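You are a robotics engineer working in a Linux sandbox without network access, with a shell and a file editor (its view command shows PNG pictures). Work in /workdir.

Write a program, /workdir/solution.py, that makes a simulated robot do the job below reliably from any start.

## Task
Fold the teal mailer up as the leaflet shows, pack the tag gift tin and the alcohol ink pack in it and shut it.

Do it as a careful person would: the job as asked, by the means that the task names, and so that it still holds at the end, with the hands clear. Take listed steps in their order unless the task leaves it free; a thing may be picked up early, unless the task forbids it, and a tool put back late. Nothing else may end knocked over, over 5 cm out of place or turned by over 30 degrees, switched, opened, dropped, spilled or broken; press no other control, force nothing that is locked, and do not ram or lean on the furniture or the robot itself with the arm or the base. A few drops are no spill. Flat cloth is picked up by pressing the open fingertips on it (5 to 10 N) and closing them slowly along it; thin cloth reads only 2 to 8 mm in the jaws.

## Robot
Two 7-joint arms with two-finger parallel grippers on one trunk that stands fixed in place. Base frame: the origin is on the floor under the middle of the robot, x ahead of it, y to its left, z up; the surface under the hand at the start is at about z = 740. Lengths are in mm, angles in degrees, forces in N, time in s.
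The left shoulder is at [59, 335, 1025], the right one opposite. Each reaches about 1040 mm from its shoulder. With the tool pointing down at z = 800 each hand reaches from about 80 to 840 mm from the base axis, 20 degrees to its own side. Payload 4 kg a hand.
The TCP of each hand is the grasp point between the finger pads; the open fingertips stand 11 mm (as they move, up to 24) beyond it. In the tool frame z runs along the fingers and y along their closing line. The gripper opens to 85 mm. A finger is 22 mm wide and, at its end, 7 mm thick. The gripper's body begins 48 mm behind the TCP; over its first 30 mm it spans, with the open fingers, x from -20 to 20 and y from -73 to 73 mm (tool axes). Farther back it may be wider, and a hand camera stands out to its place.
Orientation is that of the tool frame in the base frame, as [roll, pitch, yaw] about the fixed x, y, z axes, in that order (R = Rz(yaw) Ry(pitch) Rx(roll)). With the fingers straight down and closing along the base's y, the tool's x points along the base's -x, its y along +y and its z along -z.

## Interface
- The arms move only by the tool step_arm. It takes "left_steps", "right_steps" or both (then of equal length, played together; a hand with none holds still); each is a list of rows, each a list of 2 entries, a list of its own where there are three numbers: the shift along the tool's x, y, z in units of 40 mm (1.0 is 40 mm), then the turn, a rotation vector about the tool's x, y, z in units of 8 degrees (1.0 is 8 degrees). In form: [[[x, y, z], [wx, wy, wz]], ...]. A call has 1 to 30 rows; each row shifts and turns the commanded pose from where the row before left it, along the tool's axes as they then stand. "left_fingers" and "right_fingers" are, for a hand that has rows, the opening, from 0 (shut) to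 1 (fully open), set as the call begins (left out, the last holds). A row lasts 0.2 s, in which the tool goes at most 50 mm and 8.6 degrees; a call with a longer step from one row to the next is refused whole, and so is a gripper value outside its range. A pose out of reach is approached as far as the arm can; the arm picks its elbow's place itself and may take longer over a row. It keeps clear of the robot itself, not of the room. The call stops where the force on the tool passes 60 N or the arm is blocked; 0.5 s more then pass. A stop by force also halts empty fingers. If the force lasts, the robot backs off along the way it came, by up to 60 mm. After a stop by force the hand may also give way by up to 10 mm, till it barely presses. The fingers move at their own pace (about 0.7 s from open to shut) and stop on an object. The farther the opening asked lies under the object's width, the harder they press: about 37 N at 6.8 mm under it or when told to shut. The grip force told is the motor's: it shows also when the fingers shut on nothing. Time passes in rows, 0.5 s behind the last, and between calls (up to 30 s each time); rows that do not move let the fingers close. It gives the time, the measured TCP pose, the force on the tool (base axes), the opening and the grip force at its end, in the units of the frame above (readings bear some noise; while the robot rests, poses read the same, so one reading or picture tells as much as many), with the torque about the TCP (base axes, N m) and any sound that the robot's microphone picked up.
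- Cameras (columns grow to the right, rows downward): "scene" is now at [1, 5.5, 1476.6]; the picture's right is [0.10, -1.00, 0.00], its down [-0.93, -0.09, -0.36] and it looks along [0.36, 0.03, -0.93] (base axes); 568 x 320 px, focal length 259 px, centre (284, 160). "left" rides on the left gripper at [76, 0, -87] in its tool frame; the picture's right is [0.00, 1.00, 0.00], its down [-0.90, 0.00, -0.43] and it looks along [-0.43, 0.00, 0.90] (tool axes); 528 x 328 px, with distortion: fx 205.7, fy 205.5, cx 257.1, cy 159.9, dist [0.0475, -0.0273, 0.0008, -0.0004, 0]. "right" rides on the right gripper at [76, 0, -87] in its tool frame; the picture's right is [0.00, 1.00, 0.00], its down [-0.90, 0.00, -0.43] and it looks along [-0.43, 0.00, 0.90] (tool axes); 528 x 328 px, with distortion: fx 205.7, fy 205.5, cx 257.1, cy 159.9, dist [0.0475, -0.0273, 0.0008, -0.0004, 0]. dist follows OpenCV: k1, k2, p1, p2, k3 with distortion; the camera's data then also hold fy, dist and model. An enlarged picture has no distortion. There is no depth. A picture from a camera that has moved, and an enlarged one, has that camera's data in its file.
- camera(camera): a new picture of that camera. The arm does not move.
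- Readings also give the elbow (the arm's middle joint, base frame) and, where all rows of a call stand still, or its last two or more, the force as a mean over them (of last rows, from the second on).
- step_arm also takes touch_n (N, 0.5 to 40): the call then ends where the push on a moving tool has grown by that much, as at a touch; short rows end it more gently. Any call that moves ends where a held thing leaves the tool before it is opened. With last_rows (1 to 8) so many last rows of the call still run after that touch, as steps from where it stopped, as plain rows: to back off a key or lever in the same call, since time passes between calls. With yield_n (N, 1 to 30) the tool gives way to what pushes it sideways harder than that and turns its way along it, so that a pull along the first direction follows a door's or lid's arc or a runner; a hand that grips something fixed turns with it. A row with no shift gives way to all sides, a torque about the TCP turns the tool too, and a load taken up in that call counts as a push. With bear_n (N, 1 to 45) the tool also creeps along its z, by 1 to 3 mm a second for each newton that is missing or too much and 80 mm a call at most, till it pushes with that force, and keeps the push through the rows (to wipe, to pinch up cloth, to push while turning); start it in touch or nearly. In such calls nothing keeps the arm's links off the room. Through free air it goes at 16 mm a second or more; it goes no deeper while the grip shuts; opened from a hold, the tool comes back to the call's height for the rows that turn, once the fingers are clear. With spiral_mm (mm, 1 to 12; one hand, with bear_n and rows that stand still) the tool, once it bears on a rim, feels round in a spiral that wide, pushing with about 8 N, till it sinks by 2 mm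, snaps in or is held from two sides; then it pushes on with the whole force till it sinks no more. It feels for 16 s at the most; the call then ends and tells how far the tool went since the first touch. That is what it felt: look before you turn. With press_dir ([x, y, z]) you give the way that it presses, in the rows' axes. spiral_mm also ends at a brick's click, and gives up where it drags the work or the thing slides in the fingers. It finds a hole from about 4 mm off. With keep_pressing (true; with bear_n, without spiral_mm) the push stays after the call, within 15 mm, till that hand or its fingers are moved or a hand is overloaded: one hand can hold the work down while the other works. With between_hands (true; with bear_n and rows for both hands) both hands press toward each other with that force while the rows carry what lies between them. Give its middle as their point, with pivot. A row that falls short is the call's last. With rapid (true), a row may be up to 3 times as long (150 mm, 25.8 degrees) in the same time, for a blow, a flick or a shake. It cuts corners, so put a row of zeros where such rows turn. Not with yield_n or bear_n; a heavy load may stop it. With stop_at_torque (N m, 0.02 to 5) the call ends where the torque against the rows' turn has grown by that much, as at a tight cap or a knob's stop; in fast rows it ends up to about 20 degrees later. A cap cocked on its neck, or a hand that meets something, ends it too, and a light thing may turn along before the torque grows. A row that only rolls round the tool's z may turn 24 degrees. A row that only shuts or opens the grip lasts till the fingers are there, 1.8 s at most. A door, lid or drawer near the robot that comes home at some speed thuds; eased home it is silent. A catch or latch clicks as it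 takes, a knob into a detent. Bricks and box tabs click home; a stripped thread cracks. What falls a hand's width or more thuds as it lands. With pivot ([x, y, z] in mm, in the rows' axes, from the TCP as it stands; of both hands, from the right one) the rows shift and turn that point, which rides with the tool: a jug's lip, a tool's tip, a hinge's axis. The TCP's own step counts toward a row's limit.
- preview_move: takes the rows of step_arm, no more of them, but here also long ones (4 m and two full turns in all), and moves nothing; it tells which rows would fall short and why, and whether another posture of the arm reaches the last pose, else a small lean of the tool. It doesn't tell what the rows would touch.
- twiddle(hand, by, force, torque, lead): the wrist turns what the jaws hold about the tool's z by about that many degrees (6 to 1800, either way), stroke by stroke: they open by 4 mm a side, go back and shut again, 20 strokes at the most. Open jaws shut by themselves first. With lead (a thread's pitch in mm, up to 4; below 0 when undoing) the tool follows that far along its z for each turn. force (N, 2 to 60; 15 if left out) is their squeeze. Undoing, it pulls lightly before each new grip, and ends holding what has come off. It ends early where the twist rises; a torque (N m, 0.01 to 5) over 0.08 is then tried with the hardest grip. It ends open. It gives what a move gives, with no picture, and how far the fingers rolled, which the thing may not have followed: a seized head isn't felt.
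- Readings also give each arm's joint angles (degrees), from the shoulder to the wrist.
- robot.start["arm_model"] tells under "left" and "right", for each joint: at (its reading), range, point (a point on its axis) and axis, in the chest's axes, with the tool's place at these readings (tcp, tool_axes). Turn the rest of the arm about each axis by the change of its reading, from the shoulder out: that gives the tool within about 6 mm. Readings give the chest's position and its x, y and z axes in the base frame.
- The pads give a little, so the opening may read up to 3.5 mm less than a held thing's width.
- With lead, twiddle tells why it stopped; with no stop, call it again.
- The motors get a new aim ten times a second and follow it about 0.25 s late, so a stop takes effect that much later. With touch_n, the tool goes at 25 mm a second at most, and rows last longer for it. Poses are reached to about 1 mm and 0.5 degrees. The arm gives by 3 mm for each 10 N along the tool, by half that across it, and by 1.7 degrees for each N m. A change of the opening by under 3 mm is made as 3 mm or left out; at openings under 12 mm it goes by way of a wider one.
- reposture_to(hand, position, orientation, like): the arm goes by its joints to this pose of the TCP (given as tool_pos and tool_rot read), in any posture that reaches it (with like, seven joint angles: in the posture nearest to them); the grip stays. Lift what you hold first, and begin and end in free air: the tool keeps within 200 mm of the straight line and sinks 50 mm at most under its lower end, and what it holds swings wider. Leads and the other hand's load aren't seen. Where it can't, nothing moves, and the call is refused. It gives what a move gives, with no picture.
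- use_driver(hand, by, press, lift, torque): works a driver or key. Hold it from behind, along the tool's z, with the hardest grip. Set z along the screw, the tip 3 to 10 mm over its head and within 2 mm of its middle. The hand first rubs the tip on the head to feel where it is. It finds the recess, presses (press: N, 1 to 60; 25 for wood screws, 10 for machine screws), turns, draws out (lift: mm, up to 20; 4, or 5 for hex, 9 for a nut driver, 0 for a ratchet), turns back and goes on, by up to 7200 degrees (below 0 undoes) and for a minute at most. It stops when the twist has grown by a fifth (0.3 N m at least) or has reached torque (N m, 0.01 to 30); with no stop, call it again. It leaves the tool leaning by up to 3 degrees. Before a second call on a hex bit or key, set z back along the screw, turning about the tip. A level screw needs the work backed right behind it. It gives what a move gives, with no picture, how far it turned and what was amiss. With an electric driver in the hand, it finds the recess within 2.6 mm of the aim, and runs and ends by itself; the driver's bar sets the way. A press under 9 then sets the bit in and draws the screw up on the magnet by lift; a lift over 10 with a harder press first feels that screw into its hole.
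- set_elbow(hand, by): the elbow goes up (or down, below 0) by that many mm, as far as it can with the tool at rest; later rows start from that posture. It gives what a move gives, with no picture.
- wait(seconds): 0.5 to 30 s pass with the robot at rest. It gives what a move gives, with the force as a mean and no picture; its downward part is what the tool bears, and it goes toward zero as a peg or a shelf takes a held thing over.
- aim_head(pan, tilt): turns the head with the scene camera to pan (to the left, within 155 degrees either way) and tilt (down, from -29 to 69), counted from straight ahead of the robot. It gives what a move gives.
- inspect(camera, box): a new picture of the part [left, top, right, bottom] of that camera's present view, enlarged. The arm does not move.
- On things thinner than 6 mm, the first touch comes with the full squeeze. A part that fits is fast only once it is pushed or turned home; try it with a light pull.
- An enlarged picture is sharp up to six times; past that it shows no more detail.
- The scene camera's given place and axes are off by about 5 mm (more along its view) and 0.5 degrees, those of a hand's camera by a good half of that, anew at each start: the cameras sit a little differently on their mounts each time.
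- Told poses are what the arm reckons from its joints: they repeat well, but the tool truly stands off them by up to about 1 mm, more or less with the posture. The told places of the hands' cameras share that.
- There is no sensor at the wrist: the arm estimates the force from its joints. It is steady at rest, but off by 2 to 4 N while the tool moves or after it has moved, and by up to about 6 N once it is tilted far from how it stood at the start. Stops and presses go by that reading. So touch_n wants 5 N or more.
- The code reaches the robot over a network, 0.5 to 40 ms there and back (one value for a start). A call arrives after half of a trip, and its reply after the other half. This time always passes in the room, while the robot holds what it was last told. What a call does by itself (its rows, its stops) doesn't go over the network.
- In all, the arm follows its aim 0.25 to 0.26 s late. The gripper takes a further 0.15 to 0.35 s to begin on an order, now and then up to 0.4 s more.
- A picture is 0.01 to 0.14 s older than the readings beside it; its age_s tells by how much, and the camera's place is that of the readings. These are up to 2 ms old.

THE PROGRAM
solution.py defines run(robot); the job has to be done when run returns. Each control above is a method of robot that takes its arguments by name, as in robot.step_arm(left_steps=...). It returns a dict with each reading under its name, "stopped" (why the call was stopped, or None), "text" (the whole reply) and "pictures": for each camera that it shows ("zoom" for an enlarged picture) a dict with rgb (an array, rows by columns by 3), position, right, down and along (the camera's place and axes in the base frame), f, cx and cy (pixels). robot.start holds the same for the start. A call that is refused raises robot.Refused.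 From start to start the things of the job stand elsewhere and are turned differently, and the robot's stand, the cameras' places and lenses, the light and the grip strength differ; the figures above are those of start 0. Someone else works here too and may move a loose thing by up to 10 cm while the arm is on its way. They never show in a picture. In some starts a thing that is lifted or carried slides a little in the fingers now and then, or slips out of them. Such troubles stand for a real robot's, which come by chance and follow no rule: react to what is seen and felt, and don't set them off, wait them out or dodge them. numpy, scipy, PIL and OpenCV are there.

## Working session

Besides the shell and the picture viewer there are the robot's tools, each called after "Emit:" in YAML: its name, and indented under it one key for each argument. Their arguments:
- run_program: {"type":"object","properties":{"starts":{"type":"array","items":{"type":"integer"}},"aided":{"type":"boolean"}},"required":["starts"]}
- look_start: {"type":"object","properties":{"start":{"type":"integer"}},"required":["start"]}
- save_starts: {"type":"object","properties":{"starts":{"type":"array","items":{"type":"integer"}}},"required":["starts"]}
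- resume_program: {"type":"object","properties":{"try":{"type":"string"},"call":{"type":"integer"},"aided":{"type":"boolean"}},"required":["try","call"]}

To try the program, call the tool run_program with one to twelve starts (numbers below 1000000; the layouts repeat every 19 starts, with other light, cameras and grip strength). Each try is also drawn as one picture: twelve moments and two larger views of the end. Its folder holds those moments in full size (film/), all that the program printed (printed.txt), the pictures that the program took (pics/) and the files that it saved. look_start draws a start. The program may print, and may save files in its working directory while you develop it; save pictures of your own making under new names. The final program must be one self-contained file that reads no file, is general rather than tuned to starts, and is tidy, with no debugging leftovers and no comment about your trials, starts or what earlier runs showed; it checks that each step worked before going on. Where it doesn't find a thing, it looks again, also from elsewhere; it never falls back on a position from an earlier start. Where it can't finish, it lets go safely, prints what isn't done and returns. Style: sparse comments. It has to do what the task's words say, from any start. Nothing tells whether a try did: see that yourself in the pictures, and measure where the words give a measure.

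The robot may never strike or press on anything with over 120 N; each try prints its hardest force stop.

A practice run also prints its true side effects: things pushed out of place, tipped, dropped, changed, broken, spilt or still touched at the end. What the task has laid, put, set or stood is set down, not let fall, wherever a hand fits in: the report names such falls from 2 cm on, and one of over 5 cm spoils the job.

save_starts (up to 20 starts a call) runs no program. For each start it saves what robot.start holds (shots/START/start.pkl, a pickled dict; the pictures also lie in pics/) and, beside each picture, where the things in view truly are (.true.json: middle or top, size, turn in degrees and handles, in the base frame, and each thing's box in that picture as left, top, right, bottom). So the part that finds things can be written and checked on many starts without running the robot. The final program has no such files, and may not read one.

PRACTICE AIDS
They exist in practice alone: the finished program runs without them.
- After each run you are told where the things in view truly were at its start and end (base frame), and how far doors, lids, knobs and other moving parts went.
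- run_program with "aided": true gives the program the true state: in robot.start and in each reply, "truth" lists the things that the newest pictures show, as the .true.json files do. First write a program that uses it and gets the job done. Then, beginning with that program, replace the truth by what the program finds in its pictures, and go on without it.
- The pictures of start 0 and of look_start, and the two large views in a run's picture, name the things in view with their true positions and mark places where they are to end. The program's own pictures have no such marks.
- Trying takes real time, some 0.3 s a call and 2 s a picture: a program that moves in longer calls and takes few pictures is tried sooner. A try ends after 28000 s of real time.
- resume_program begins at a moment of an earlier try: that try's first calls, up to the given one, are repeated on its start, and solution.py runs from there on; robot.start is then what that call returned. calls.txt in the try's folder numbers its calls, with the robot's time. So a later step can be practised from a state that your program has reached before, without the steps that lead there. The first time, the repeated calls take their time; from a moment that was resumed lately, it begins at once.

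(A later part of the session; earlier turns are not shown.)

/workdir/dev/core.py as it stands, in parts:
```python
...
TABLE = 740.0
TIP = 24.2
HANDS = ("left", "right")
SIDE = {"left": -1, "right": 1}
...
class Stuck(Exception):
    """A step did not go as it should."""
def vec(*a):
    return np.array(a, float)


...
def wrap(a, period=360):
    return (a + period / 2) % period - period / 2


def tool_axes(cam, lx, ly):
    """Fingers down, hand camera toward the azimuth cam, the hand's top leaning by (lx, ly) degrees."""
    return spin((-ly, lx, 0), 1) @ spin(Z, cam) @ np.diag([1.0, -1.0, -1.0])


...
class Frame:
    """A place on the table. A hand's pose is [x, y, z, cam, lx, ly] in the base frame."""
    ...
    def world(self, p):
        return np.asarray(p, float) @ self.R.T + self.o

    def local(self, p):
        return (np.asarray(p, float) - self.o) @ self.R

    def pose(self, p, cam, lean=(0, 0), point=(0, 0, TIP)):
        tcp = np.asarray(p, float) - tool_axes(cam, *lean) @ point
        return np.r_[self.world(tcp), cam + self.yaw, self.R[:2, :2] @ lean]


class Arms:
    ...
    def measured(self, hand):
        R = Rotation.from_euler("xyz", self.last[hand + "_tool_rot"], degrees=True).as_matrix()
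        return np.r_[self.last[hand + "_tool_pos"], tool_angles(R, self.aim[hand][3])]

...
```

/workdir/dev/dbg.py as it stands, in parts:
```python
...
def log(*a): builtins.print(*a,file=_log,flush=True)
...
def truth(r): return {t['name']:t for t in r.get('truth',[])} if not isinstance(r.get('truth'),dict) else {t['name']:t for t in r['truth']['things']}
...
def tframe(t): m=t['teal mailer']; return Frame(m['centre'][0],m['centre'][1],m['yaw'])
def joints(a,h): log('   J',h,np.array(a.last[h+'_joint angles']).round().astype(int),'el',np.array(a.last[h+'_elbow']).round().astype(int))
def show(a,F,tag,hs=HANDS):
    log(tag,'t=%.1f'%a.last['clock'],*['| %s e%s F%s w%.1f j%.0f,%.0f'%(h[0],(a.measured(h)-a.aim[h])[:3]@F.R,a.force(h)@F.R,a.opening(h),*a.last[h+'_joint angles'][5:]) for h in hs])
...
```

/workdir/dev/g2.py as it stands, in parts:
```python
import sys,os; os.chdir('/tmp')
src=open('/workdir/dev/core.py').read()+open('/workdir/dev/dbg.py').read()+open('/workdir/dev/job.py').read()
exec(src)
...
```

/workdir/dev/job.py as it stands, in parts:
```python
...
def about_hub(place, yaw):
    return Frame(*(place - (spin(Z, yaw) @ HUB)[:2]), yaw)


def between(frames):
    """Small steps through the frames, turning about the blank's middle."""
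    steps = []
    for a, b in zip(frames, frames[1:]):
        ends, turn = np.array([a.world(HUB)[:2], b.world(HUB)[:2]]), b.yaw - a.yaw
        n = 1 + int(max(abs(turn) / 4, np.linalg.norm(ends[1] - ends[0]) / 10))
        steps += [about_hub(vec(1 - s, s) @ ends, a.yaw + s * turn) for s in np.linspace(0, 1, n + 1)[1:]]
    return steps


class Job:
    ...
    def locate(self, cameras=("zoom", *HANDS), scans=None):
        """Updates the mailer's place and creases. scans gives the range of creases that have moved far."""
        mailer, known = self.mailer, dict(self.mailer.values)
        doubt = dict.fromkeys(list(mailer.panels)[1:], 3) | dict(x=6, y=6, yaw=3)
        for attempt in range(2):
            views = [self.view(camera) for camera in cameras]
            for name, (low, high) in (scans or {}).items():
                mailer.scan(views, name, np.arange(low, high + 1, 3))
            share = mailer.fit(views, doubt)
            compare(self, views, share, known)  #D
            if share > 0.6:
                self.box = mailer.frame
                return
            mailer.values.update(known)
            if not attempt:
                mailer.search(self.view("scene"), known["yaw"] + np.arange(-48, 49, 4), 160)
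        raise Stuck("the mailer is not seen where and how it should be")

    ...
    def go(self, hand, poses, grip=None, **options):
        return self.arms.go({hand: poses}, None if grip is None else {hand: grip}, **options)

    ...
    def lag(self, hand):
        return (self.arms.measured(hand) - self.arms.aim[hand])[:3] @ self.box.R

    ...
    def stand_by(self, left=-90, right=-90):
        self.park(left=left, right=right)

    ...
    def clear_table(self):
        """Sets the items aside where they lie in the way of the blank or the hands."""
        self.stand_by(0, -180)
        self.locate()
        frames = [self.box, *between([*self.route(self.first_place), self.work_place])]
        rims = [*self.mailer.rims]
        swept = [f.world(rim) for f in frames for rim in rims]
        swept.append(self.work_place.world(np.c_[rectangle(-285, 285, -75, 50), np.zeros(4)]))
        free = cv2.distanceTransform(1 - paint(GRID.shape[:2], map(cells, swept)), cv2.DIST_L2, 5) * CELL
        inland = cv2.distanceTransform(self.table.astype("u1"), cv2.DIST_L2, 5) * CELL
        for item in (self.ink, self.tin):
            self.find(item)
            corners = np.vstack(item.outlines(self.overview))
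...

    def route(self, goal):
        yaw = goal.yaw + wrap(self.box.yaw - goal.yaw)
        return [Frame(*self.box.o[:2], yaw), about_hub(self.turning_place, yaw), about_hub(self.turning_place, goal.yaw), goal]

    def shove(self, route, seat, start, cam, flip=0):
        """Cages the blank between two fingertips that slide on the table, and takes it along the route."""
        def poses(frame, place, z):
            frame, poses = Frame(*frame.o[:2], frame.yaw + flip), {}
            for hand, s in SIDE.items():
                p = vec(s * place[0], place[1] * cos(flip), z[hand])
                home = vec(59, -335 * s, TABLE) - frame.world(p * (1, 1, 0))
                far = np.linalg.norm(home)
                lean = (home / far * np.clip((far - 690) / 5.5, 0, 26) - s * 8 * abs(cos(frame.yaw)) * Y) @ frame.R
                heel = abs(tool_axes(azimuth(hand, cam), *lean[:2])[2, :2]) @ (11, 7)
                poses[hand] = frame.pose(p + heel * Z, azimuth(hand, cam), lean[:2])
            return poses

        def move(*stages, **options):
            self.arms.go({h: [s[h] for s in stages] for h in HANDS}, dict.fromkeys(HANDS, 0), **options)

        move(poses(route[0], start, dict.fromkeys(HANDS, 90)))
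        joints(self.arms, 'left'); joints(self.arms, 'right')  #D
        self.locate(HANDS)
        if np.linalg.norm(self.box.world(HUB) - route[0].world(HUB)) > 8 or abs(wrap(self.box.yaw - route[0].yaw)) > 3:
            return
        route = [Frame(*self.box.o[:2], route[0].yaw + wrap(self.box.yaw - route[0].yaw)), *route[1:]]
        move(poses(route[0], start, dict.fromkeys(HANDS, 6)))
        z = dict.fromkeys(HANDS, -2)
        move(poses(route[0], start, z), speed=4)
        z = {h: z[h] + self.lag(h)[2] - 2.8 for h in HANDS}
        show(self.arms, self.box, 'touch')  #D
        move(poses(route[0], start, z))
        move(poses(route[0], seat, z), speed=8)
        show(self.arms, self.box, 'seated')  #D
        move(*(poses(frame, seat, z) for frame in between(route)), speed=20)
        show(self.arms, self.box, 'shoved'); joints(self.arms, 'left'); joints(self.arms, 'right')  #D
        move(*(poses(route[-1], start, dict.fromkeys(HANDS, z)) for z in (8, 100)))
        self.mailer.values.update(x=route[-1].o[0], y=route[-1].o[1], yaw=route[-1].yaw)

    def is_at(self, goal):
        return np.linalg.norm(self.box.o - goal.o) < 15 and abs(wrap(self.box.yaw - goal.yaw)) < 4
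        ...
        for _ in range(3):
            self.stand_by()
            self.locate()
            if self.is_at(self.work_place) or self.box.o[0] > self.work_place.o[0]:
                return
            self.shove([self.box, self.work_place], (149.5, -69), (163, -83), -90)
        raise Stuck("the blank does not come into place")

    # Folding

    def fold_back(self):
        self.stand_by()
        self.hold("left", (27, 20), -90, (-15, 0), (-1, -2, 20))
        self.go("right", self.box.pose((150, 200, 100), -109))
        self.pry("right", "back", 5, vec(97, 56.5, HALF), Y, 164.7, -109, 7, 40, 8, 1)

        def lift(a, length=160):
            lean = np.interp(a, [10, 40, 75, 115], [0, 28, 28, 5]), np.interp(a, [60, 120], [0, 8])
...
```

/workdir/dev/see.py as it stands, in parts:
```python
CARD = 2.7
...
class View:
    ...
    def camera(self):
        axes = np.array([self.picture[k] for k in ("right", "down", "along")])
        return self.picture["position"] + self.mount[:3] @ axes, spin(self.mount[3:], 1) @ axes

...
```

Emit:
run_program:
  starts: [6,13,14]
  aided: true

```text
start 6: the program ran to its end; ended at 105 s after 93 calls; force stops 0; side effects: none; picture: runs/062_start6/film.png
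truly, at the start (base frame, mm): teal mailer middle [455.0, 28.0, 741.0], turned 154.0 degrees; tag gift tin middle [332.0, 317.0, 748.0], turned 175.0 degrees; teal mailer inside top [453.0, 24.0, 743.0], turned 154.0 degrees; alcohol ink pack middle [437.0, -321.0, 754.0], turned 22.0 degrees; teal mailer left lid wing middle [471.0, -181.0, 741.0], turned to 0.0 degrees (shut 90.0, open 0.0); teal mailer left back ear middle [518.0, -104.0, 741.0], turned to 0.0 degrees (shut 90.0, open 0.0); teal mailer lid middle [374.0, -134.0, 741.0], turned to -0.0 degrees (shut 90.0, open 0.0); teal mailer left outer wall middle [569.0, -29.0, 741.0], turned to -0.0 degrees (shut 90.0, open 0.0); teal mailer left wall top middle [603.0, -46.0, 741.0], turned to 0.0 degrees (shut 90.0, open 0.0); teal mailer back wall middle [414.0, -54.0, 741.0], turned to -0.0 degrees (shut 90.0, open 0.0); teal mailer left inner wall middle [637.0, -62.0, 741.0], turned to 0.0 degrees (shut 90.0, open 0.0); teal mailer right front ear middle [392.0, 160.0, 741.0], turned to -0.0 degrees (shut 90.0, open 0.0); teal mailer tuck flap middle [336.0, -210.0, 741.0], turned to -0.0 degrees (shut 90.0, open 0.0); teal mailer front wall middle [495.0, 109.0, 741.0], turned to 0.0 degrees (shut 90.0, open 0.0); teal mailer right outer wall middle [340.0, 85.0, 741.0], turned to -0.0 degrees (shut 90.0, open 0.0); teal mailer right wall top middle [306.0, 102.0, 741.0], turned to 0.0 degrees (shut 90.0, open 0.0)
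truly, at the end (base frame, mm): teal mailer middle [378.0, 16.0, 742.0], turned -94.0 degrees; tag gift tin middle [332.0, 336.0, 748.0], turned 180.0 degrees; teal mailer inside top [382.0, 16.0, 743.0], turned -94.0 degrees; alcohol ink pack middle [441.0, -340.0, 754.0], turned 0.0 degrees; teal mailer left inner wall middle [392.0, 219.0, 742.0], turned to 0.0 degrees (shut 90.0, open 0.0); teal mailer left wall top middle [389.0, 182.0, 742.0], turned to 0.0 degrees (shut 90.0, open 0.0); teal mailer right inner wall middle [365.0, -187.0, 742.0], turned to -0.0 degrees (shut 90.0, open 0.0); teal mailer left outer wall middle [387.0, 144.0, 742.0], turned to -0.0 degrees (shut 90.0, open 0.0); teal mailer right wall top middle [367.0, -149.0, 742.0], turned to 0.1 degrees (shut 90.0, open 0.0); teal mailer left back ear middle [475.0, 125.0, 742.0], turned to 0.0 degrees (shut 90.0, open 0.0); teal mailer right back ear middle [460.0, -105.0, 742.0], turned to 0.0 degrees (shut 90.0, open 0.0); teal mailer right outer wall middle [370.0, -112.0, 742.0], turned to -0.0 degrees (shut 90.0, open 0.0); teal mailer left front ear middle [296.0, 137.0, 742.0], turned to 0.0 degrees (shut 90.0, open 0.0); teal mailer right lid wing middle [551.0, -103.0, 742.0], turned to -0.0 degrees (shut 90.0, open 0.0); teal mailer left lid wing middle [565.0, 112.0, 742.0], turned to 0.2 degrees (shut 90.0, open 0.0); teal mailer right front ear middle [281.0, -93.0, 742.0], turned to 0.1 degrees (shut 90.0, open 0.0)
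truly, parts that move: teal mailer left lid wing turns from 90 (shut) to 0 (open) degrees: 0 at the start, 0 to 0.2 on the way, 0.2 at the end; teal mailer left back ear turns from 90 (shut) to 0 (open) degrees: 0 at the start, -0.1 to 0 on the way, 0 at the end; teal mailer lid turns from 90 (shut) to 0 (open) degrees: -0 at the start, -0 to 0.1 on the way, 0 at the end; teal mailer left outer wall turns from 90 (shut) to 0 (open) degrees: -0 at the start, -0 to -0 on the way, -0 at the end; teal mailer left wall top turns from 90 (shut) to 0 (open) degrees: 0 at the start, 0 to 0 on the way, 0 at the end; teal mailer back wall turns from 90 (shut) to 0 (open) degrees: -0 at the start, -0.1 to -0 on the way, -0.1 at the end; teal mailer left inner wall turns from 90 (shut) to 0 (open) degrees: 0 at the start, 0 to 0 on the way, 0 at the end; teal mailer right front ear turns from 90 (shut) to 0 (open) degrees: -0 at the start, -0 to 0.1 on the way, 0.1 at the end

start 13: the program ran to its end; ended at 48 s after 52 calls; force stops 0; side effects: none; picture: runs/062_start13/film.png
truly, at the start (base frame, mm): teal mailer middle [523.0, 114.0, 741.0], turned -58.0 degrees; tag gift tin middle [503.0, 381.0, 748.0], turned -147.0 degrees; teal mailer inside top [527.0, 116.0, 743.0], turned -58.0 degrees; alcohol ink pack middle [549.0, -365.0, 754.0], turned 62.0 degrees; teal mailer right front ear middle [509.0, -32.0, 741.0], turned to -0.0 degrees (shut 90.0, open 0.0); teal mailer left inner wall middle [415.0, 285.0, 741.0], turned to 0.0 degrees (shut 90.0, open 0.0); teal mailer left wall top middle [434.0, 254.0, 741.0], turned to 0.0 degrees (shut 90.0, open 0.0); teal mailer left outer wall middle [455.0, 222.0, 741.0], turned to -0.0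 degrees (shut 90.0, open 0.0); teal mailer left back ear middle [537.0, 259.0, 741.0], turned to 0.0 degrees (shut 90.0, open 0.0); teal mailer front wall middle [447.0, 65.0, 741.0], turned to 0.0 degrees (shut 90.0, open 0.0); teal mailer left front ear middle [386.0, 163.0, 741.0], turned to -0.0 degrees (shut 90.0, open 0.0); teal mailer right wall top middle [612.0, -27.0, 741.0], turned to 0.0 degrees (shut 90.0, open 0.0); teal mailer right outer wall middle [592.0, 5.0, 741.0], turned to -0.0 degrees (shut 90.0, open 0.0); teal mailer right inner wall middle [632.0, -58.0, 741.0], turned to 0.0 degrees (shut 90.0, open 0.0); teal mailer left lid wing middle [618.0, 301.0, 741.0], turned to 0.0 degrees (shut 90.0, open 0.0); teal mailer back wall middle [600.0, 162.0, 741.0], turned to -0.0 degrees (shut 90.0, open 0.0)
truly, at the end (base frame, mm): teal mailer middle [423.0, 5.0, 742.0], turned -90.0 degrees; tag gift tin middle [503.0, 381.0, 748.0], turned -147.0 degrees; teal mailer inside top [427.0, 5.0, 743.0], turned -90.0 degrees; alcohol ink pack middle [549.0, -365.0, 754.0], turned 62.0 degrees; teal mailer left inner wall middle [422.0, 208.0, 742.0], turned to 0.0 degrees (shut 90.0, open 0.0); teal mailer right inner wall middle [424.0, -198.0, 742.0], turned to 0.0 degrees (shut 90.0, open 0.0); teal mailer left wall top middle [422.0, 171.0, 742.0], turned to 0.0 degrees (shut 90.0, open 0.0); teal mailer right wall top middle [424.0, -161.0, 742.0], turned to 0.0 degrees (shut 90.0, open 0.0); teal mailer left outer wall middle [422.0, 133.0, 742.0], turned to 0.0 degrees (shut 90.0, open 0.0); teal mailer right outer wall middle [424.0, -123.0, 742.0], turned to -0.0 degrees (shut 90.0, open 0.0); teal mailer left back ear middle [512.0,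 120.0, 742.0], turned to 0.0 degrees (shut 90.0, open 0.0); teal mailer right back ear middle [513.0, -110.0, 742.0], turned to 0.0 degrees (shut 90.0, open 0.0); teal mailer left front ear middle [333.0, 119.0, 742.0], turned to 0.2 degrees (shut 90.0, open 0.0); teal mailer right front ear middle [334.0, -111.0, 742.0], turned to 0.0 degrees (shut 90.0, open 0.0); teal mailer left lid wing middle [603.0, 113.0, 742.0], turned to 0.0 degrees (shut 90.0, open 0.0); teal mailer right lid wing middle [604.0, -102.0, 742.0], turned to 0.1 degrees (shut 90.0, open 0.0)
truly, parts that move: teal mailer right front ear turns from 90 (shut) to 0 (open) degrees: -0 at the start, -0 to -0 on the way, 0 at the end; teal mailer left inner wall turns from 90 (shut) to 0 (open) degrees: 0 at the start, 0 to 0 on the way, 0 at the end; teal mailer left wall top turns from 90 (shut) to 0 (open) degrees: 0 at the start, 0 to 0 on the way, 0 at the end; teal mailer left outer wall turns from 90 (shut) to 0 (open) degrees: -0 at the start, -0 to -0 on the way, 0 at the end; teal mailer left back ear turns from 90 (shut) to 0 (open) degrees: 0 at the start, 0 to 0.1 on the way, 0 at the end; teal mailer front wall turns from 90 (shut) to 0 (open) degrees: 0 at the start, 0 to 0 on the way, 0 at the end; teal mailer left front ear turns from 90 (shut) to 0 (open) degrees: -0 at the start, -0 to 0.2 on the way, 0.2 at the end; teal mailer right wall top turns from 90 (shut) to 0 (open) degrees: 0 at the start, 0 to 0 on the way, 0 at the end

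start 14: the program ran to its end; ended at 86 s after 83 calls; force stops 0; side effects: none; picture: runs/062_start14/film.png
truly, at the start (base frame, mm): teal mailer middle [501.0, -71.0, 742.0], turned -169.0 degrees; tag gift tin middle [496.0, 270.0, 748.0], turned -32.0 degrees; teal mailer inside top [501.0, -75.0, 743.0], turned -169.0 degrees; alcohol ink pack middle [393.0, -383.0, 754.0], turned -28.0 degrees; teal mailer right lid wing middle [428.0, -268.0, 741.0], turned to 0.0 degrees (shut 90.0, open 0.0); teal mailer lid middle [534.0, -248.0, 741.0], turned to 0.0 degrees (shut 90.0, open 0.0); teal mailer tuck flap middle [549.0, -333.0, 742.0], turned to 0.0 degrees (shut 90.0, open 0.0); teal mailer right back ear middle [404.0, -180.0, 742.0], turned to -0.0 degrees (shut 90.0, open 0.0); teal mailer back wall middle [517.0, -160.0, 742.0], turned to -0.0 degrees (shut 90.0, open 0.0); teal mailer left lid wing middle [639.0, -228.0, 742.0], turned to 0.0 degrees (shut 90.0, open 0.0); teal mailer right outer wall middle [375.0, -94.0, 742.0], turned to 0.0 degrees (shut 90.0, open 0.0); teal mailer left back ear middle [630.0, -138.0, 742.0], turned to 0.0 degrees (shut 90.0, open 0.0); teal mailer right wall top middle [338.0, -101.0, 742.0], turned to -0.0 degrees (shut 90.0, open 0.0); teal mailer front wall middle [484.0, 18.0, 742.0], turned to -0.0 degrees (shut 90.0, open 0.0); teal mailer right inner wall middle [301.0, -108.0, 742.0], turned to -0.0 degrees (shut 90.0, open 0.0); teal mailer right front ear middle [371.0, -4.0, 742.0], turned to -0.0 degrees (shut 90.0, open 0.0)
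truly, at the end (base frame, mm): teal mailer middle [414.0, 6.0, 742.0], turned -91.0 degrees; tag gift tin middle [503.0, 340.0, 748.0], turned 0.0 degrees; teal mailer inside top [418.0, 6.0, 743.0], turned -91.0 degrees; alcohol ink pack middle [393.0, -383.0, 754.0], turned -28.0 degrees; teal mailer left inner wall middle [419.0, 209.0, 742.0], turned to 0.0 degrees (shut 90.0, open 0.0); teal mailer right inner wall middle [409.0, -197.0, 742.0], turned to 0.0 degrees (shut 90.0, open 0.0); teal mailer left wall top middle [418.0, 172.0, 742.0], turned to 0.0 degrees (shut 90.0, open 0.0); teal mailer right wall top middle [410.0, -159.0, 742.0], turned to 0.0 degrees (shut 90.0, open 0.0); teal mailer left outer wall middle [417.0, 134.0, 742.0], turned to -0.0 degrees (shut 90.0, open 0.0); teal mailer right outer wall middle [411.0, -122.0, 742.0], turned to -0.0 degrees (shut 90.0, open 0.0); teal mailer left back ear middle [507.0, 119.0, 742.0], turned to 0.0 degrees (shut 90.0, open 0.0); teal mailer right back ear middle [501.0, -111.0, 742.0], turned to 0.0 degrees (shut 90.0, open 0.0); teal mailer left front ear middle [327.0, 124.0, 742.0], turned to 0.0 degrees (shut 90.0, open 0.0); teal mailer right front ear middle [322.0, -106.0, 742.0], turned to 0.1 degrees (shut 90.0, open 0.0); teal mailer right lid wing middle [592.0, -106.0, 742.0], turned to -0.0 degrees (shut 90.0, open 0.0); teal mailer left lid wing middle [597.0, 110.0, 742.0], turned to 0.0 degrees (shut 90.0, open 0.0)
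truly, parts that move: teal mailer right lid wing turns from 90 (shut) to 0 (open) degrees: 0 at the start, -0.1 to 0.1 on the way, -0 at the end; teal mailer lid turns from 90 (shut) to 0 (open) degrees: 0 at the start, 0 to 0.1 on the way, 0 at the end; teal mailer tuck flap turns from 90 (shut) to 0 (open) degrees: 0 at the start, 0 to 0 on the way, 0 at the end; teal mailer right back ear turns from 90 (shut) to 0 (open) degrees: -0 at the start, -0 to 0.2 on the way, 0 at the end; teal mailer back wall turns from 90 (shut) to 0 (open) degrees: -0 at the start, -0.1 to -0 on the way, -0 at the end; teal mailer left lid wing turns from 90 (shut) to 0 (open) degrees: 0 at the start, 0 to 0.2 on the way, 0 at the end; teal mailer right outer wall turns from 90 (shut) to 0 (open) degrees: 0 at the start, 0 to 0 on the way, -0 at the end; teal mailer left back ear turns from 90 (shut) to 0 (open) degrees: 0 at the start, -0.1 to 0.1 on the way, 0 at the end
```

```bash
cd /workdir; dev/lg - 'V[0-9]|touch|seated|shoved|STUCK|TEXT|NEAR|== end'
```

```text
#### 062_start13
 V1 t=12 q0.97 (522 114 -57.5) err -1 0 0.5
 V2 t=14 q0.97 (522 115 -57.6) err -1 1 0.4
 V3 t=16 q0.97 (522 115 -57.6) err -1 1 0.4
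 V4 t=20 q0.95 (524 114 -57.6) err 1 0 0.4
touch t=22.4 | l e[0.2 0.3 1.8] F[-0.1 -0.3 4.] w0.0 j39,59 | r e[0.7 0. 0.8] F[0.4 -1.3 3.5] w0.0 j50,85
seated t=24.4 | l e[-2.1 1.8 2.5] F[-4.1 2. 5.9] w0.0 j40,55 | r e[2.4 0.4 2.9] F[3.6 -0.3 6.] w0.0 j50,82
shoved t=30.6 | l e[2.3 2.8 5.8] F[0.6 3. 7.5] w0.0 j44,60 | r e[1.3 4.5 6.5] F[0.5 4.3 10.3] w0.0 j44,56
 V5 t=34 q0.95 (450 8 -86.7) err -1 1 0.3
 V6 t=37 q0.94 (452 6 -86.6) err 1 -1 0.4
touch t=39.5 | l e[0.2 0.6 1.8] F[-0.1 1.4 1.8] w0.0 j46,63 | r e[0.3 -0.4 1.7] F[-0. -1.7 4.8] w0.0 j50,65
seated t=41.5 | l e[-1.9 1.5 2.6] F[-3.7 1.6 4.8] w0.0 j46,60 | r e[2.4 1.3 2.8] F[4.8 0.2 6.6] w0.0 j50,62
shoved t=43.0 | l e[-0.1 3.5 2.6] F[-2.4 2.8 4.5] w0.0 j44,60 | r e[-0.5 2.7 2.6] F[-0.4 3. 6.7] w0.0 j44,57
 V7 t=48 q0.96 (423 6 -89.6) err -0 1 0.4
== end t=48.3
#### 062_start14
 V1 t=12 q0.97 (500 -70 -169.2) err -1 1 -0.2
 V2 t=15 q0.97 (500 -70 -169.2) err -1 1 -0.2
 V3 t=36 q0.97 (500 -70 -169.2) err -1 1 -0.2
 V4 t=40 q0.85 (500 -72 -169.6) err -1 -1 -0.6
touch t=42.4 | l e[-0.1 0.6 0.7] F[-0.7 2.7 2.] w0.0 j38,118 | r e[0.2 -0.1 1.3] F[3.2 -1.5 2.6] w0.0 j16,25
seated t=44.4 | l e[-2.1 0. 2.9] F[-3. 3. 4.1] w0.0 j42,117 | r e[2.1 0.7 2.4] F[6.1 3.9 9.8] w0.0 j20,22
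shoved t=53.5 | l e[3.3 0.9 6.8] F[4.4 1.5 13.2] w0.0 j44,60 | r e[0.3 -2.8 6.] F[5.5 -2. 12.7] w0.0 j44,61
 V5 t=58 q0.06 (418 7 -90.8) err -19 -18 14.2
 V6 t=58 q0.95 (437 26 -105.0) err 0 1 0.0
 V7 t=61 q0.93 (438 25 -104.9) err 1 -0 0.1
touch t=62.9 | l e[-0.2 0.1 1.7] F[2.5 1.3 3.1] w0.0 j50,79 | r e[-1.5 -0.7 1.4] F[0.8 -2.3 3.3] w0.0 j39,53
seated t=65.2 | l e[-0.1 0.2 2.7] F[-0.3 3.2 4.3] w0.0 j49,76 | r e[0.4 1.5 3.] F[6.9 0.9 8.6] w0.0 j40,50
shoved t=68.5 | l e[3.3 -3. 5.5] F[4. -4. 11.1] w0.0 j44,61 | r e[-1.2 -2.9 3.1] F[3.5 -5.5 9.3] w0.0 j44,61
 V8 t=72 q0.95 (424 14 -94.4) err 0 1 -0.4
 V9 t=75 q0.94 (425 13 -94.2) err 1 -0 -0.2
touch t=77.1 | l e[0.8 -0.5 1.6] F[1.9 0.2 2.7] w0.0 j45,70 | r e[-1. -1.4 1.8] F[1.5 -2.2 4.6] w0.0 j42,60
seated t=79.1 | l e[-0.3 -0.5 2.9] F[-2.2 3. 4.4] w0.0 j45,67 | r e[0.6 0.8 2.7] F[3.4 -1.2 5.6] w0.0 j43,57
shoved t=81.9 | l e[1.8 -3.4 2.9] F[3.2 -3.5 6.2] w0.0 j43,62 | r e[-3. -3.9 2.7] F[2. -7. 6.7] w0.0 j44,60
 V10 t=86 q0.96 (415 7 -91.3) err 1 1 -0.3
== end t=85.8
#### 062_start6
 V1 t=8 q0.96 (455 27 -206.5) err 0 -1 -0.5
 V2 t=11 q0.96 (455 27 -206.5) err 0 -1 -0.5
 V3 t=50 q0.96 (455 27 -206.5) err 0 -1 -0.5
 V4 t=53 q0.93 (457 26 -206.6) err 2 -2 -0.6
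touch t=55.7 | l e[0. -0. 1.4] F[0.8 -1.2 3.] w0.0 j17,-33 | r e[0.1 0. 1.2] F[0.5 0.7 4.4] w0.0 j37,120
seated t=57.8 | l e[2.7 1.2 2.7] F[3. 1.3 5.] w0.0 j20,-30 | r e[-2. 0.5 2.8] F[-4. 1.8 5.8] w0.0 j34,116
shoved t=60.7 | l e[1.2 -0.3 4.5] F[6.6 -1.7 10.6] w0.0 j23,-50 | r e[-0.4 1.8 5.3] F[0. 7.3 11.3] w0.0 j42,136
 V5 t=68 q0.96 (422 63 -182.5) err 0 -2 0.5
 V6 t=72 q0.93 (421 63 -182.4) err -1 -2 0.6
touch t=74.7 | l e[0.1 0.1 1.4] F[2.1 -2.7 1.8] w0.0 j53,140 | r e[0. 0.4 1.2] F[1. 0.3 3.6] w0.0 j7,-51
seated t=76.8 | l e[-1.2 0.6 2.8] F[-0.3 1. 3.9] w0.0 j47,138 | r e[1.9 0.3 2.8] F[4.1 1.8 8.2] w0.0 j11,-49
shoved t=83.3 | l e[3.1 1.2 5.8] F[6.4 1. 13.8] w0.0 j39,75 | r e[1.4 -1.7 6.3] F[5.3 -2.1 11.6] w0.0 j47,32
 V7 t=88 q0.03 (377 8 -88.7) err -4 -28 20.3
 V8 t=88 q0.96 (383 35 -109.2) err 2 -1 -0.2
 V9 t=92 q0.95 (383 34 -109.1) err 2 -2 -0.1
touch t=94.6 | l e[0.1 0. 1.6] F[-1. -0.2 0.8] w0.0 j44,97 | r e[-0.4 -0.3 1.6] F[1. -1.3 4.7] w0.0 j36,16
seated t=96.6 | l e[-2.8 1.8 2.9] F[-5.4 1.4 4.4] w0.0 j42,94 | r e[0.5 0.6 2.6] F[4.5 1.4 6.] w0.0 j38,14
shoved t=99.9 | l e[1.9 -1. 5.7] F[1.3 -3.9 11.7] w0.0 j40,78 | r e[-1. -1.8 2.8] F[2.4 -4.6 7.3] w0.0 j46,33
 V10 t=104 q0.96 (379 15 -93.8) err 1 -1 0.2
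== end t=104.5
```

```bash
cd /workdir; grep -H -B2 "slide from" runs/0[2-4]*/log.txt runs/0[2-4]*/printed.txt 2>/dev/null | cut -c1-220 | sed 's/  */ /g' | head -40; grep -n "def slide" -A32 dev/job_old.py dev/lib.py | head -5; ls runs | head -45 | tr '\n' ' '
```

```text
runs/024_start2/log.txt-press t=97.3 | l e[-0.8 -1.3 2. ] F[0.2 0.3 5.5] w0.0 j19,93 | r e[ 1.1 -0.1 2. ] F[ 1.9 -0.7 6.6] w0.0 j17,97
runs/024_start2/log.txt-slid t=99.6 | l e[-3. -2.3 4.1] F[-5.1 -2.7 12.6] w0.0 j28,108 | r e[-1.6 -1.1 3.9] F[-6.4 -3.7 10.5] w0.0 j29,106
runs/024_start2/log.txt:slide from [346. -34. 740.] -90.0 goal [410. 0. 740.] -90 got [394. -9. 740.] -90.0
--
runs/026_start10/log.txt-press t=4.0 | l e[-0. -0.2 1.8] F[-0.6 -0.4 5.9] w0.0 j20,139 | r e[-0.1 0. 1.8] F[-3. 0.7 4.8] w0.0 j29,113
runs/026_start10/log.txt-slid t=5.6 | l e[0.8 0.2 2.2] F[2.3 1.6 6.1] w0.0 j16,132 | r e[1.5 0.8 2.2] F[1.4 1.6 6.6] w0.0 j17,104
runs/026_start10/log.txt:slide from [390. 22. 740.] -80.0 goal [330. 0. 740.] -90 got [353. 5. 740.] -84.0
--
runs/026_start10/log.txt-press t=9.5 | l e[-0.5 0. 1.9] F[-0.4 0.1 6.8] w0.0 j14,130 | r e[ 0.3 -0.5 2.2] F[ 0.4 -0.9 4.1] w0.0 j27,112
runs/026_start10/log.txt-slid t=11.3 | l e[ 0.2 -0.4 2. ] F[0. 0.8 5.8] w0.0 j19,134 | r e[2.2 0.5 2.7] F[ 2.7 -0.2 6.2] w0.0 j13,100
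runs/026_start10/log.txt:slide from [353. 5. 740.] -84.0 goal [330. 0. 740.] -120 got [342. -1. 740.] -95.0
--
runs/026_start10/log.txt-press t=15.2 | l e[ 0.5 -0.1 1.8] F[0.7 0.6 6.8] w0.0 j17,132 | r e[ 0.5 -0.2 2.2] F[ 1. -2.5 4.4] w0.0 j20,106
runs/026_start10/log.txt-slid t=16.1 | l e[ 3.8 -1.4 3.8] F[ 5. -1.9 6.7] w0.0 j14,130 | r e[ 2.1 -0.4 4.5] F[ 2.2 -3.6 12.7] w0.0 j20,106
runs/026_start10/log.txt:slide from [342. -1. 740.] -95.0 goal [330. 0. 740.] -90 got [339. 0. 740.] -94.0
--
runs/026_start10/log.txt-press t=19.9 | l e[ 0.5 -0.7 2. ] F[-0.6 0.1 5.2] w0.0 j17,131 | r e[0.4 0.2 1.9] F[-0.3 -2.1 5.6] w0.0 j19,106
runs/026_start10/log.txt-slid t=21.4 | l e[-0.6 -1.1 2.1] F[-2.4 0.2 7.5] w0.0 j20,135 | r e[-0.4 0.5 2.2] F[-3.2 -1.2 7.5] w0.0 j25,111
runs/026_start10/log.txt:slide from [339. 0. 740.] -94.0 goal [370. 0. 740.] -90 got [362. 0. 740.] -93.0
--
runs/026_start10/log.txt-press t=25.2 | l e[-0.1 -1.1 1.9] F[-0.4 -1.2 4.8] w0.0 j19,134 | r e[0.5 0.4 2. ] F[ 1.1 -0.6 4.4] w0.0 j23,108
runs/026_start10/log.txt-slid t=26.4 | l e[ 3.6 -1.2 5.6] F[ 5.3 0.8 13.8] w0.0 j13,128 | r e[4.6 1.5 6. ] F[ 5.1 -3.4 13. ] w0.0 j17,102
runs/026_start10/log.txt:slide from [362. 0. 740.] -93.0 goal [320. 0. 740.] -90 got [330. 1. 740.] -91.0
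--
runs/026_start10/log.txt-press t=30.3 | l e[-0.3 -0.8 2.1] F[-1.5 0.4 6.5] w0.0 j14,130 | r e[0.8 0.4 1.9] F[-0.4 -1.7 5.5] w0.0 j19,104
runs/026_start10/log.txt-slid t=31.4 | l e[-0.9 -2. 1.7] F[-2.3 -1.7 6.4] w0.0 j15,132 | r e[-0.7 -0.4 2. ] F[-2.3 -3.1 6.9] w0.0 j21,105
runs/026_start10/log.txt:slide from [330. 1. 740.] -91.0 goal [340. 10. 740.] -90 got [338. 8. 740.] -91.0
--
runs/027_start10/log.txt-touch t=8.4 | l e[-0.1 -0. 1.4] F[0.3 0.2 4.6] w0.0 j35,46 | r e[0. 0.6 1.8] F[-0.7 -1. 4.1] w0.0 j48,56
runs/027_start10/log.txt-shoved t=13.2 | l e[-0.1 -0.2 0.5] F[-1. 1. 2.7] w0.0 j49,70 | r e[ 0.4 -0.5 0.9] F[ 0.2 0.8 -0.9] w0.0 j21,13
runs/027_start10/log.txt:slide from [390. 22. 740.] -80.0 goal [340. 10. 740.] -125 got [344. 15. 740.] -125.0
--
runs/027_start10/log.txt-touch t=19.9 | l e[-0.2 0.5 1.3] F[0.8 0.3 2.6] w0.0 j50,75 | r e[0.3 0.2 1.7] F[ 1.2 -0.3 5. ] w0.0 j21,13
runs/027_start10/log.txt-shoved t=24.1 | l e[-0.7 0.1 0.7] F[0.9 3.2 3. ] w0.0 j32,43 | r e[1.2 0.2 0.9] F[ 4.9 -0.1 5.9] w0.0 j36,37
runs/027_start10/log.txt:slide from [344. 15. 740.] -125.0 goal [320. 10. 740.] -90 got [319. 13. 740.] -92.0
--
runs/028_start10/log.txt-touch t=8.6 | l e[-0.3 0.1 1.5] F[0.7 1.2 4. ] w0.0 j36,46 | r e[-0.2 0.2 1.8] F[-0.5 -0.8 3.5] w0.0 j48,56
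runs/028_start10/log.txt-shoved t=13.2 | l e[-0.3 -0.2 0.8] F[-1.6 0.7 3.4] w0.0 j37,46 | r e[0.5 0.2 0.8] F[0.9 0.4 1.3] w0.0 j39,42
runs/028_start10/log.txt:slide from [390. 22. 740.] -80.0 goal [355. 10. 740.] -90 got [356. 16. 740.] -90.0
--
002_start1 003_start5 004_start5 005_start5 006_start5 007_start5 008_start5 009_start5 010_start5 011_start5 012_start5 013_start5 014_start4 015_start10 016_start10 017_start10 018_start10 019_start2 020_start10 021_start10 022_start10 023_start2 024_start2 025_start2 026_start10 027_start10 028_start10 029_start10 030_start10 031_start10 032_start10 033_start10 034_start10 035_start10 036_start10 037_start10 038_start10 039_start10 040_start10 041_start10 042_start10 043_start10 044_start10 045_start10 046_start10 
```

```bash
cd /workdir; cp dev/job.py /tmp/job_keep.py; python3 - <<'E'
s=open('dev/job.py').read()
s=s.replace("""        move(*(poses(frame, seat, z) for frame in between(route)), speed=20)
""","""        fr = between(route)
        for i in range(0, len(fr), 2):
            move(*(poses(frame, seat, z) for frame in fr[i:i + 2]), speed=20)
            f = fr[i:i + 2][-1]
            t = truth(self.robot.camera(camera='left')); t.update(truth(self.robot.camera(camera='right')) if 'teal mailer' not in t else {})
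            m = t.get('teal mailer')
            if m:
                T = tframe(t)
                log('  step', i, f.o[:2], round(f.yaw), *[T.local(self.arms.measured(h)[:3] + tool_axes(*self.arms.measured(h)[3:])[:, 2] * TIP) for h in HANDS], 'dyaw', round(wrap(T.yaw - f.yaw), 1), self.lag('left'), self.lag('right'))
        raise Stuck('x')
""")
open('dev/job.py','w').write(s)
E
dev/mk 062_start13 turning turning; cp /tmp/job_keep.py dev/job.py
```

```text
062_start13 t 14.4 call [['14', '14.4', 's', 'step_arm']]
```

Emit:
resume_program:
  try: "062_start13"
  call: 14
  aided: true

```text
start 13: the program ran to its end; ended at 37 s after 40 calls; force stops 0; side effects: order mailer right back ear is still touched; order mailer left back ear is still touched; picture: runs/063_start13/film.png
truly, at the start (base frame, mm): teal mailer middle [523.0, 114.0, 741.0], turned -58.0 degrees; tag gift tin middle [503.0, 381.0, 748.0], turned -147.0 degrees; teal mailer inside top [527.0, 116.0, 743.0], turned -58.0 degrees; alcohol ink pack middle [549.0, -365.0, 754.0], turned 62.0 degrees; teal mailer right front ear middle [509.0, -32.0, 741.0], turned to -0.0 degrees (shut 90.0, open 0.0); teal mailer left inner wall middle [415.0, 285.0, 741.0], turned to 0.0 degrees (shut 90.0, open 0.0); teal mailer left wall top middle [434.0, 254.0, 741.0], turned to 0.0 degrees (shut 90.0, open 0.0); teal mailer left outer wall middle [455.0, 222.0, 741.0], turned to -0.0 degrees (shut 90.0, open 0.0); teal mailer left back ear middle [537.0, 259.0, 741.0], turned to 0.0 degrees (shut 90.0, open 0.0); teal mailer front wall middle [447.0, 65.0, 741.0], turned to 0.0 degrees (shut 90.0, open 0.0); teal mailer left front ear middle [386.0, 163.0, 741.0],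 turned to -0.0 degrees (shut 90.0, open 0.0); teal mailer right wall top middle [612.0, -27.0, 741.0], turned to 0.0 degrees (shut 90.0, open 0.0); teal mailer right outer wall middle [592.0, 5.0, 741.0], turned to -0.0 degrees (shut 90.0, open 0.0); teal mailer right inner wall middle [632.0, -58.0, 741.0], turned to 0.0 degrees (shut 90.0, open 0.0); teal mailer left lid wing middle [618.0, 301.0, 741.0], turned to 0.0 degrees (shut 90.0, open 0.0); teal mailer back wall middle [600.0, 162.0, 741.0], turned to -0.0 degrees (shut 90.0, open 0.0)
truly, at the end (base frame, mm): teal mailer middle [447.0, 8.0, 742.0], turned -87.0 degrees; tag gift tin middle [503.0, 381.0, 748.0], turned -147.0 degrees; teal mailer inside top [451.0, 8.0, 743.0], turned -87.0 degrees; alcohol ink pack middle [549.0, -365.0, 754.0], turned 62.0 degrees; teal mailer right back ear middle [543.0, -103.0, 741.0], turned to -0.1 degrees (shut 90.0, open 0.0); teal mailer left back ear middle [531.0, 127.0, 741.0], turned to -0.0 degrees (shut 90.0, open 0.0); teal mailer left lid wing middle [622.0, 124.0, 742.0], turned to 0.2 degrees (shut 90.0, open 0.0); teal mailer right lid wing middle [633.0, -90.0, 742.0], turned to 0.1 degrees (shut 90.0, open 0.0); teal mailer right outer wall middle [454.0, -120.0, 742.0], turned to -0.0 degrees (shut 90.0, open 0.0); teal mailer right wall top middle [456.0, -158.0, 742.0], turned to 0.0 degrees (shut 90.0, open 0.0); teal mailer back wall middle [539.0, 12.0, 741.0], turned to -0.0 degrees (shut 90.0, open 0.0); teal mailer left outer wall middle [441.0, 136.0, 742.0], turned to 0.0 degrees (shut 90.0, open 0.0); teal mailer right inner wall middle [458.0, -195.0, 742.0], turned to 0.0 degrees (shut 90.0, open 0.0); teal mailer left wall top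 middle [439.0, 173.0, 742.0], turned to 0.0 degrees (shut 90.0, open 0.0); teal mailer lid middle [628.0, 17.0, 741.0], turned to 0.0 degrees (shut 90.0, open 0.0); teal mailer left inner wall middle [437.0, 211.0, 742.0], turned to 0.0 degrees (shut 90.0, open 0.0)
truly, parts that move: teal mailer right front ear turns from 90 (shut) to 0 (open) degrees: -0 at the start, -0 to -0 on the way, -0 at the end; teal mailer left inner wall turns from 90 (shut) to 0 (open) degrees: 0 at the start, 0 to 0 on the way, 0 at the end; teal mailer left wall top turns from 90 (shut) to 0 (open) degrees: 0 at the start, 0 to 0 on the way, 0 at the end; teal mailer left outer wall turns from 90 (shut) to 0 (open) degrees: -0 at the start, -0 to -0 on the way, 0 at the end; teal mailer left back ear turns from 90 (shut) to 0 (open) degrees: 0 at the start, -0.1 to 0 on the way, -0 at the end; teal mailer front wall turns from 90 (shut) to 0 (open) degrees: 0 at the start, 0 to 0 on the way, 0 at the end; teal mailer left front ear turns from 90 (shut) to 0 (open) degrees: -0 at the start, -0 to -0 on the way, -0 at the end; teal mailer right wall top turns from 90 (shut) to 0 (open) degrees: 0 at the start, 0 to 0 on the way, 0 at the end
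Not done: turning the blank (x).
```

```bash
cd /workdir; dev/lg - 
```

```text
#### 063_start13
== turning the blank t=14.4
 V1 t=16 q0.97 (522 115 -57.6) err -1 1 0.4
 J left [-5 38 -6 92 -1 51 59] el [314 360 1359]
 J right [22 63 -23 43 19 60 85] el [408 -197 1220]
 V2 t=20 q0.96 (524 114 -57.4) err 1 0 0.6
touch t=22.1 | l e[-0.3 0. 1.5] F[0. -0.7 3.3] w0.0 j39,59 | r e[-0.3 -0.4 0.5] F[0.4 -1. 3.1] w0.0 j49,85
seated t=24.1 | l e[-1.7 1.3 2.8] F[-3.1 1.4 6.8] w0.0 j40,55 | r e[0.7 0.2 2.9] F[3.1 0.3 3.1] w0.0 j49,82
 step 0 [514.7 97.7] -57 [-118.3 125.2 2.1] [121.9 125.4 2.6] dyaw -0.6 [-1. 3.4 4.4] [-1.7 1.3 4.6]
 step 2 [505. 81.] -57 [-116.8 122.5 2.5] [122.5 122.2 2.8] dyaw -0.5 [-0.4 4.3 4.8] [-2.1 1.7 5.2]
 step 4 [495.4 64.3] -57 [-117.5 120.2 2.8] [122.3 121.4 2.5] dyaw -0.5 [-0.9 3.7 5.1] [-1.9 2.7 5.3]
 step 6 [485.7 47.6] -58 [-115.6 117.6 3.1] [123.4 118.1 2.9] dyaw -0.5 [-0.4 3.9 5.4] [-2.3 2.3 6.]
 step 8 [476.1 30.9] -58 [-113.4 115.9 3.3] [125.3 116. 2.9] dyaw -0.5 [-0.2 4.1 5.6] [-2.5 2.2 6.1]
 step 10 [466.4 14.2] -58 [-112.5 112.9 3.2] [125.8 113.7 3.1] dyaw -0.4 [0.1 3.5 5.5] [-2.6 2.2 6.3]
 step 12 [456.7 -2.5] -58 [-111.2 110.3 3.2] [127. 111.9 3.] dyaw -0.4 [-0.1 3.7 5.5] [-2.9 3.3 6.2]
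 step 14 [447.1 -19.2] -58 [-109.8 108.3 3.3] [128. 108.7 3.] dyaw -0.4 [0.7 3.9 5.6] [-2.5 2.5 6.2]
 step 16 [437.4 -35.9] -58 [-110.5 103.8 3.1] [127.5 109.2 2.9] dyaw -1.4 [0.4 4.1 5.4] [-2.6 3.6 6.1]
 step 18 [433.4 -28.5] -65 [-109.5 105.2 2.8] [128.6 107.2 3.2] dyaw 0.8 [0.1 -2. 5.4] [-2.3 3.3 6.6]
 step 20 [430.3 -20.7] -72 [-107.7 108.3 2.6] [130.6 104.8 2.8] dyaw 2.0 [0. -1.4 5.4] [-1.5 3.5 6.5]
 step 22 [428.2 -12.5] -79 [-108. 109.7 2.6] [130.9 103.8 2.8] dyaw 2.2 [0.1 -0.4 5.6] [-0.6 3.3 6.7]
 step 24 [427.1 -4.2] -86 [-107.4 112.2 2.3] [131.7 102.5 2.4] dyaw 3.4 [-0.3 -0.4 5.5] [0.1 4. 6.6]
 step 26 [420. 0.] -90 [-106.6 113. 2.7] [132.7 99.8 2.5] dyaw 3.0 [2.4 3.7 6.] [1.1 3.8 6.8]
STUCK x
Not done: turning the blank (x).
```

```bash
cd /workdir; python3 - <<'E'
s=open('dev/job.py').read()
a=s.index("    def route(self, goal):"); b=s.index("    # Folding\n")
s=s[:a]+'''    def route(self, goal):
        """The blank's way to the goal. Large turns are made where there is room for them."""
        yaw = goal.yaw + wrap(self.box.yaw - goal.yaw)
        stops = [about_hub(self.turning_place, a) for a in (yaw, goal.yaw) if abs(yaw - goal.yaw) > 8]
        return between([Frame(*self.box.o[:2], yaw), *stops, goal])

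    def drag(self, frames, half_span, v):
        """Presses two fingertips on the blank and takes it through the frames. They slip, so they go farther than it does."""
        path = np.array([[*f.world(v * Y)[:2], f.yaw] for f in frames])
        path = (path - path[0]) * (1.35, 1.35, 1.25)
        start = np.r_[frames[0].world(v * Y)[:2], -90] - path[-1] * (0.13, 0.13, 0.5)

        def at(hand, place, z):
            pair, s = Frame(*place), SIDE[hand]
            home = vec(59, -335 * s, TABLE) - pair.world(s * half_span * X)
            far = np.linalg.norm(home)
            lean = (home / far * np.clip((far - 690) / 5.5, 0, 24) - s * 8 * Y) @ pair.R
            heel = abs(tool_axes(-90, *lean[:2])[2, :2]) @ (11, 7)
            return pair.pose((s * half_span, 0, CARD + heel + z), -90, lean[:2])

        def move(*stages, **options):
            self.arms.go({h: [at(h, *stage) for stage in stages] for h in HANDS}, **options)

        move((start, 90), (start, 8))
        move((start, -3), speed=5)
        show(self.arms, self.box, 'touch')  #D
        move(*((start + step, -3) for step in path[1:]))
        show(self.arms, self.box, 'dragged'); joints(self.arms, 'left'); joints(self.arms, 'right')  #D
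        move((start + path[-1], 8), (start + path[-1], 170))
        self.mailer.values.update(x=frames[-1].o[0], y=frames[-1].o[1], yaw=frames[-1].yaw)

    def slide(self, goal, half_span=92, v=0):
        self.stand_by()
        for _ in range(10):
            self.locate()
            if np.linalg.norm(self.box.o - goal.o) < 10 and abs(wrap(self.box.yaw - goal.yaw)) < 2.5:
                return
            self.drag(self.route(goal)[:12], half_span, v)
        raise Stuck("the blank does not come into place")

    def turn(self):
        """Lays the blank square before the robot, the lid away from it."""
        self.slide(self.first_place)

    def advance(self):
        """Moves the blank away from the table's edge, now that the lid stands out of the leaflet's way."""
        self.slide(self.work_place, 120, -25)

'''+s[b:]
s=s.replace('''    steps = []
    for a, b in zip(frames''','''    steps = frames[:1]
    for a, b in zip(frames''')
s=s.replace("n = 1 + int(max(abs(turn) / 4, np.linalg.norm(ends[1] - ends[0]) / 10))","n = 1 + int(max(abs(turn) / 5, np.linalg.norm(ends[1] - ends[0]) / 11))")
s=s.replace("frames = [self.box, *between([*self.route(self.first_place), self.work_place])]","frames = self.route(self.first_place) + between([self.first_place, self.work_place])")
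s=s.replace('''                self.box = mailer.frame
                return
            mailer.values.update(known)''','''                mailer.values["yaw"] = wrap(mailer.values["yaw"] + 90) - 90
                self.box = mailer.frame
                return
            mailer.values.update(known)''')
open('dev/job.py','w').write(s)
E
dev/mk turning
```

```text
(no output)
```

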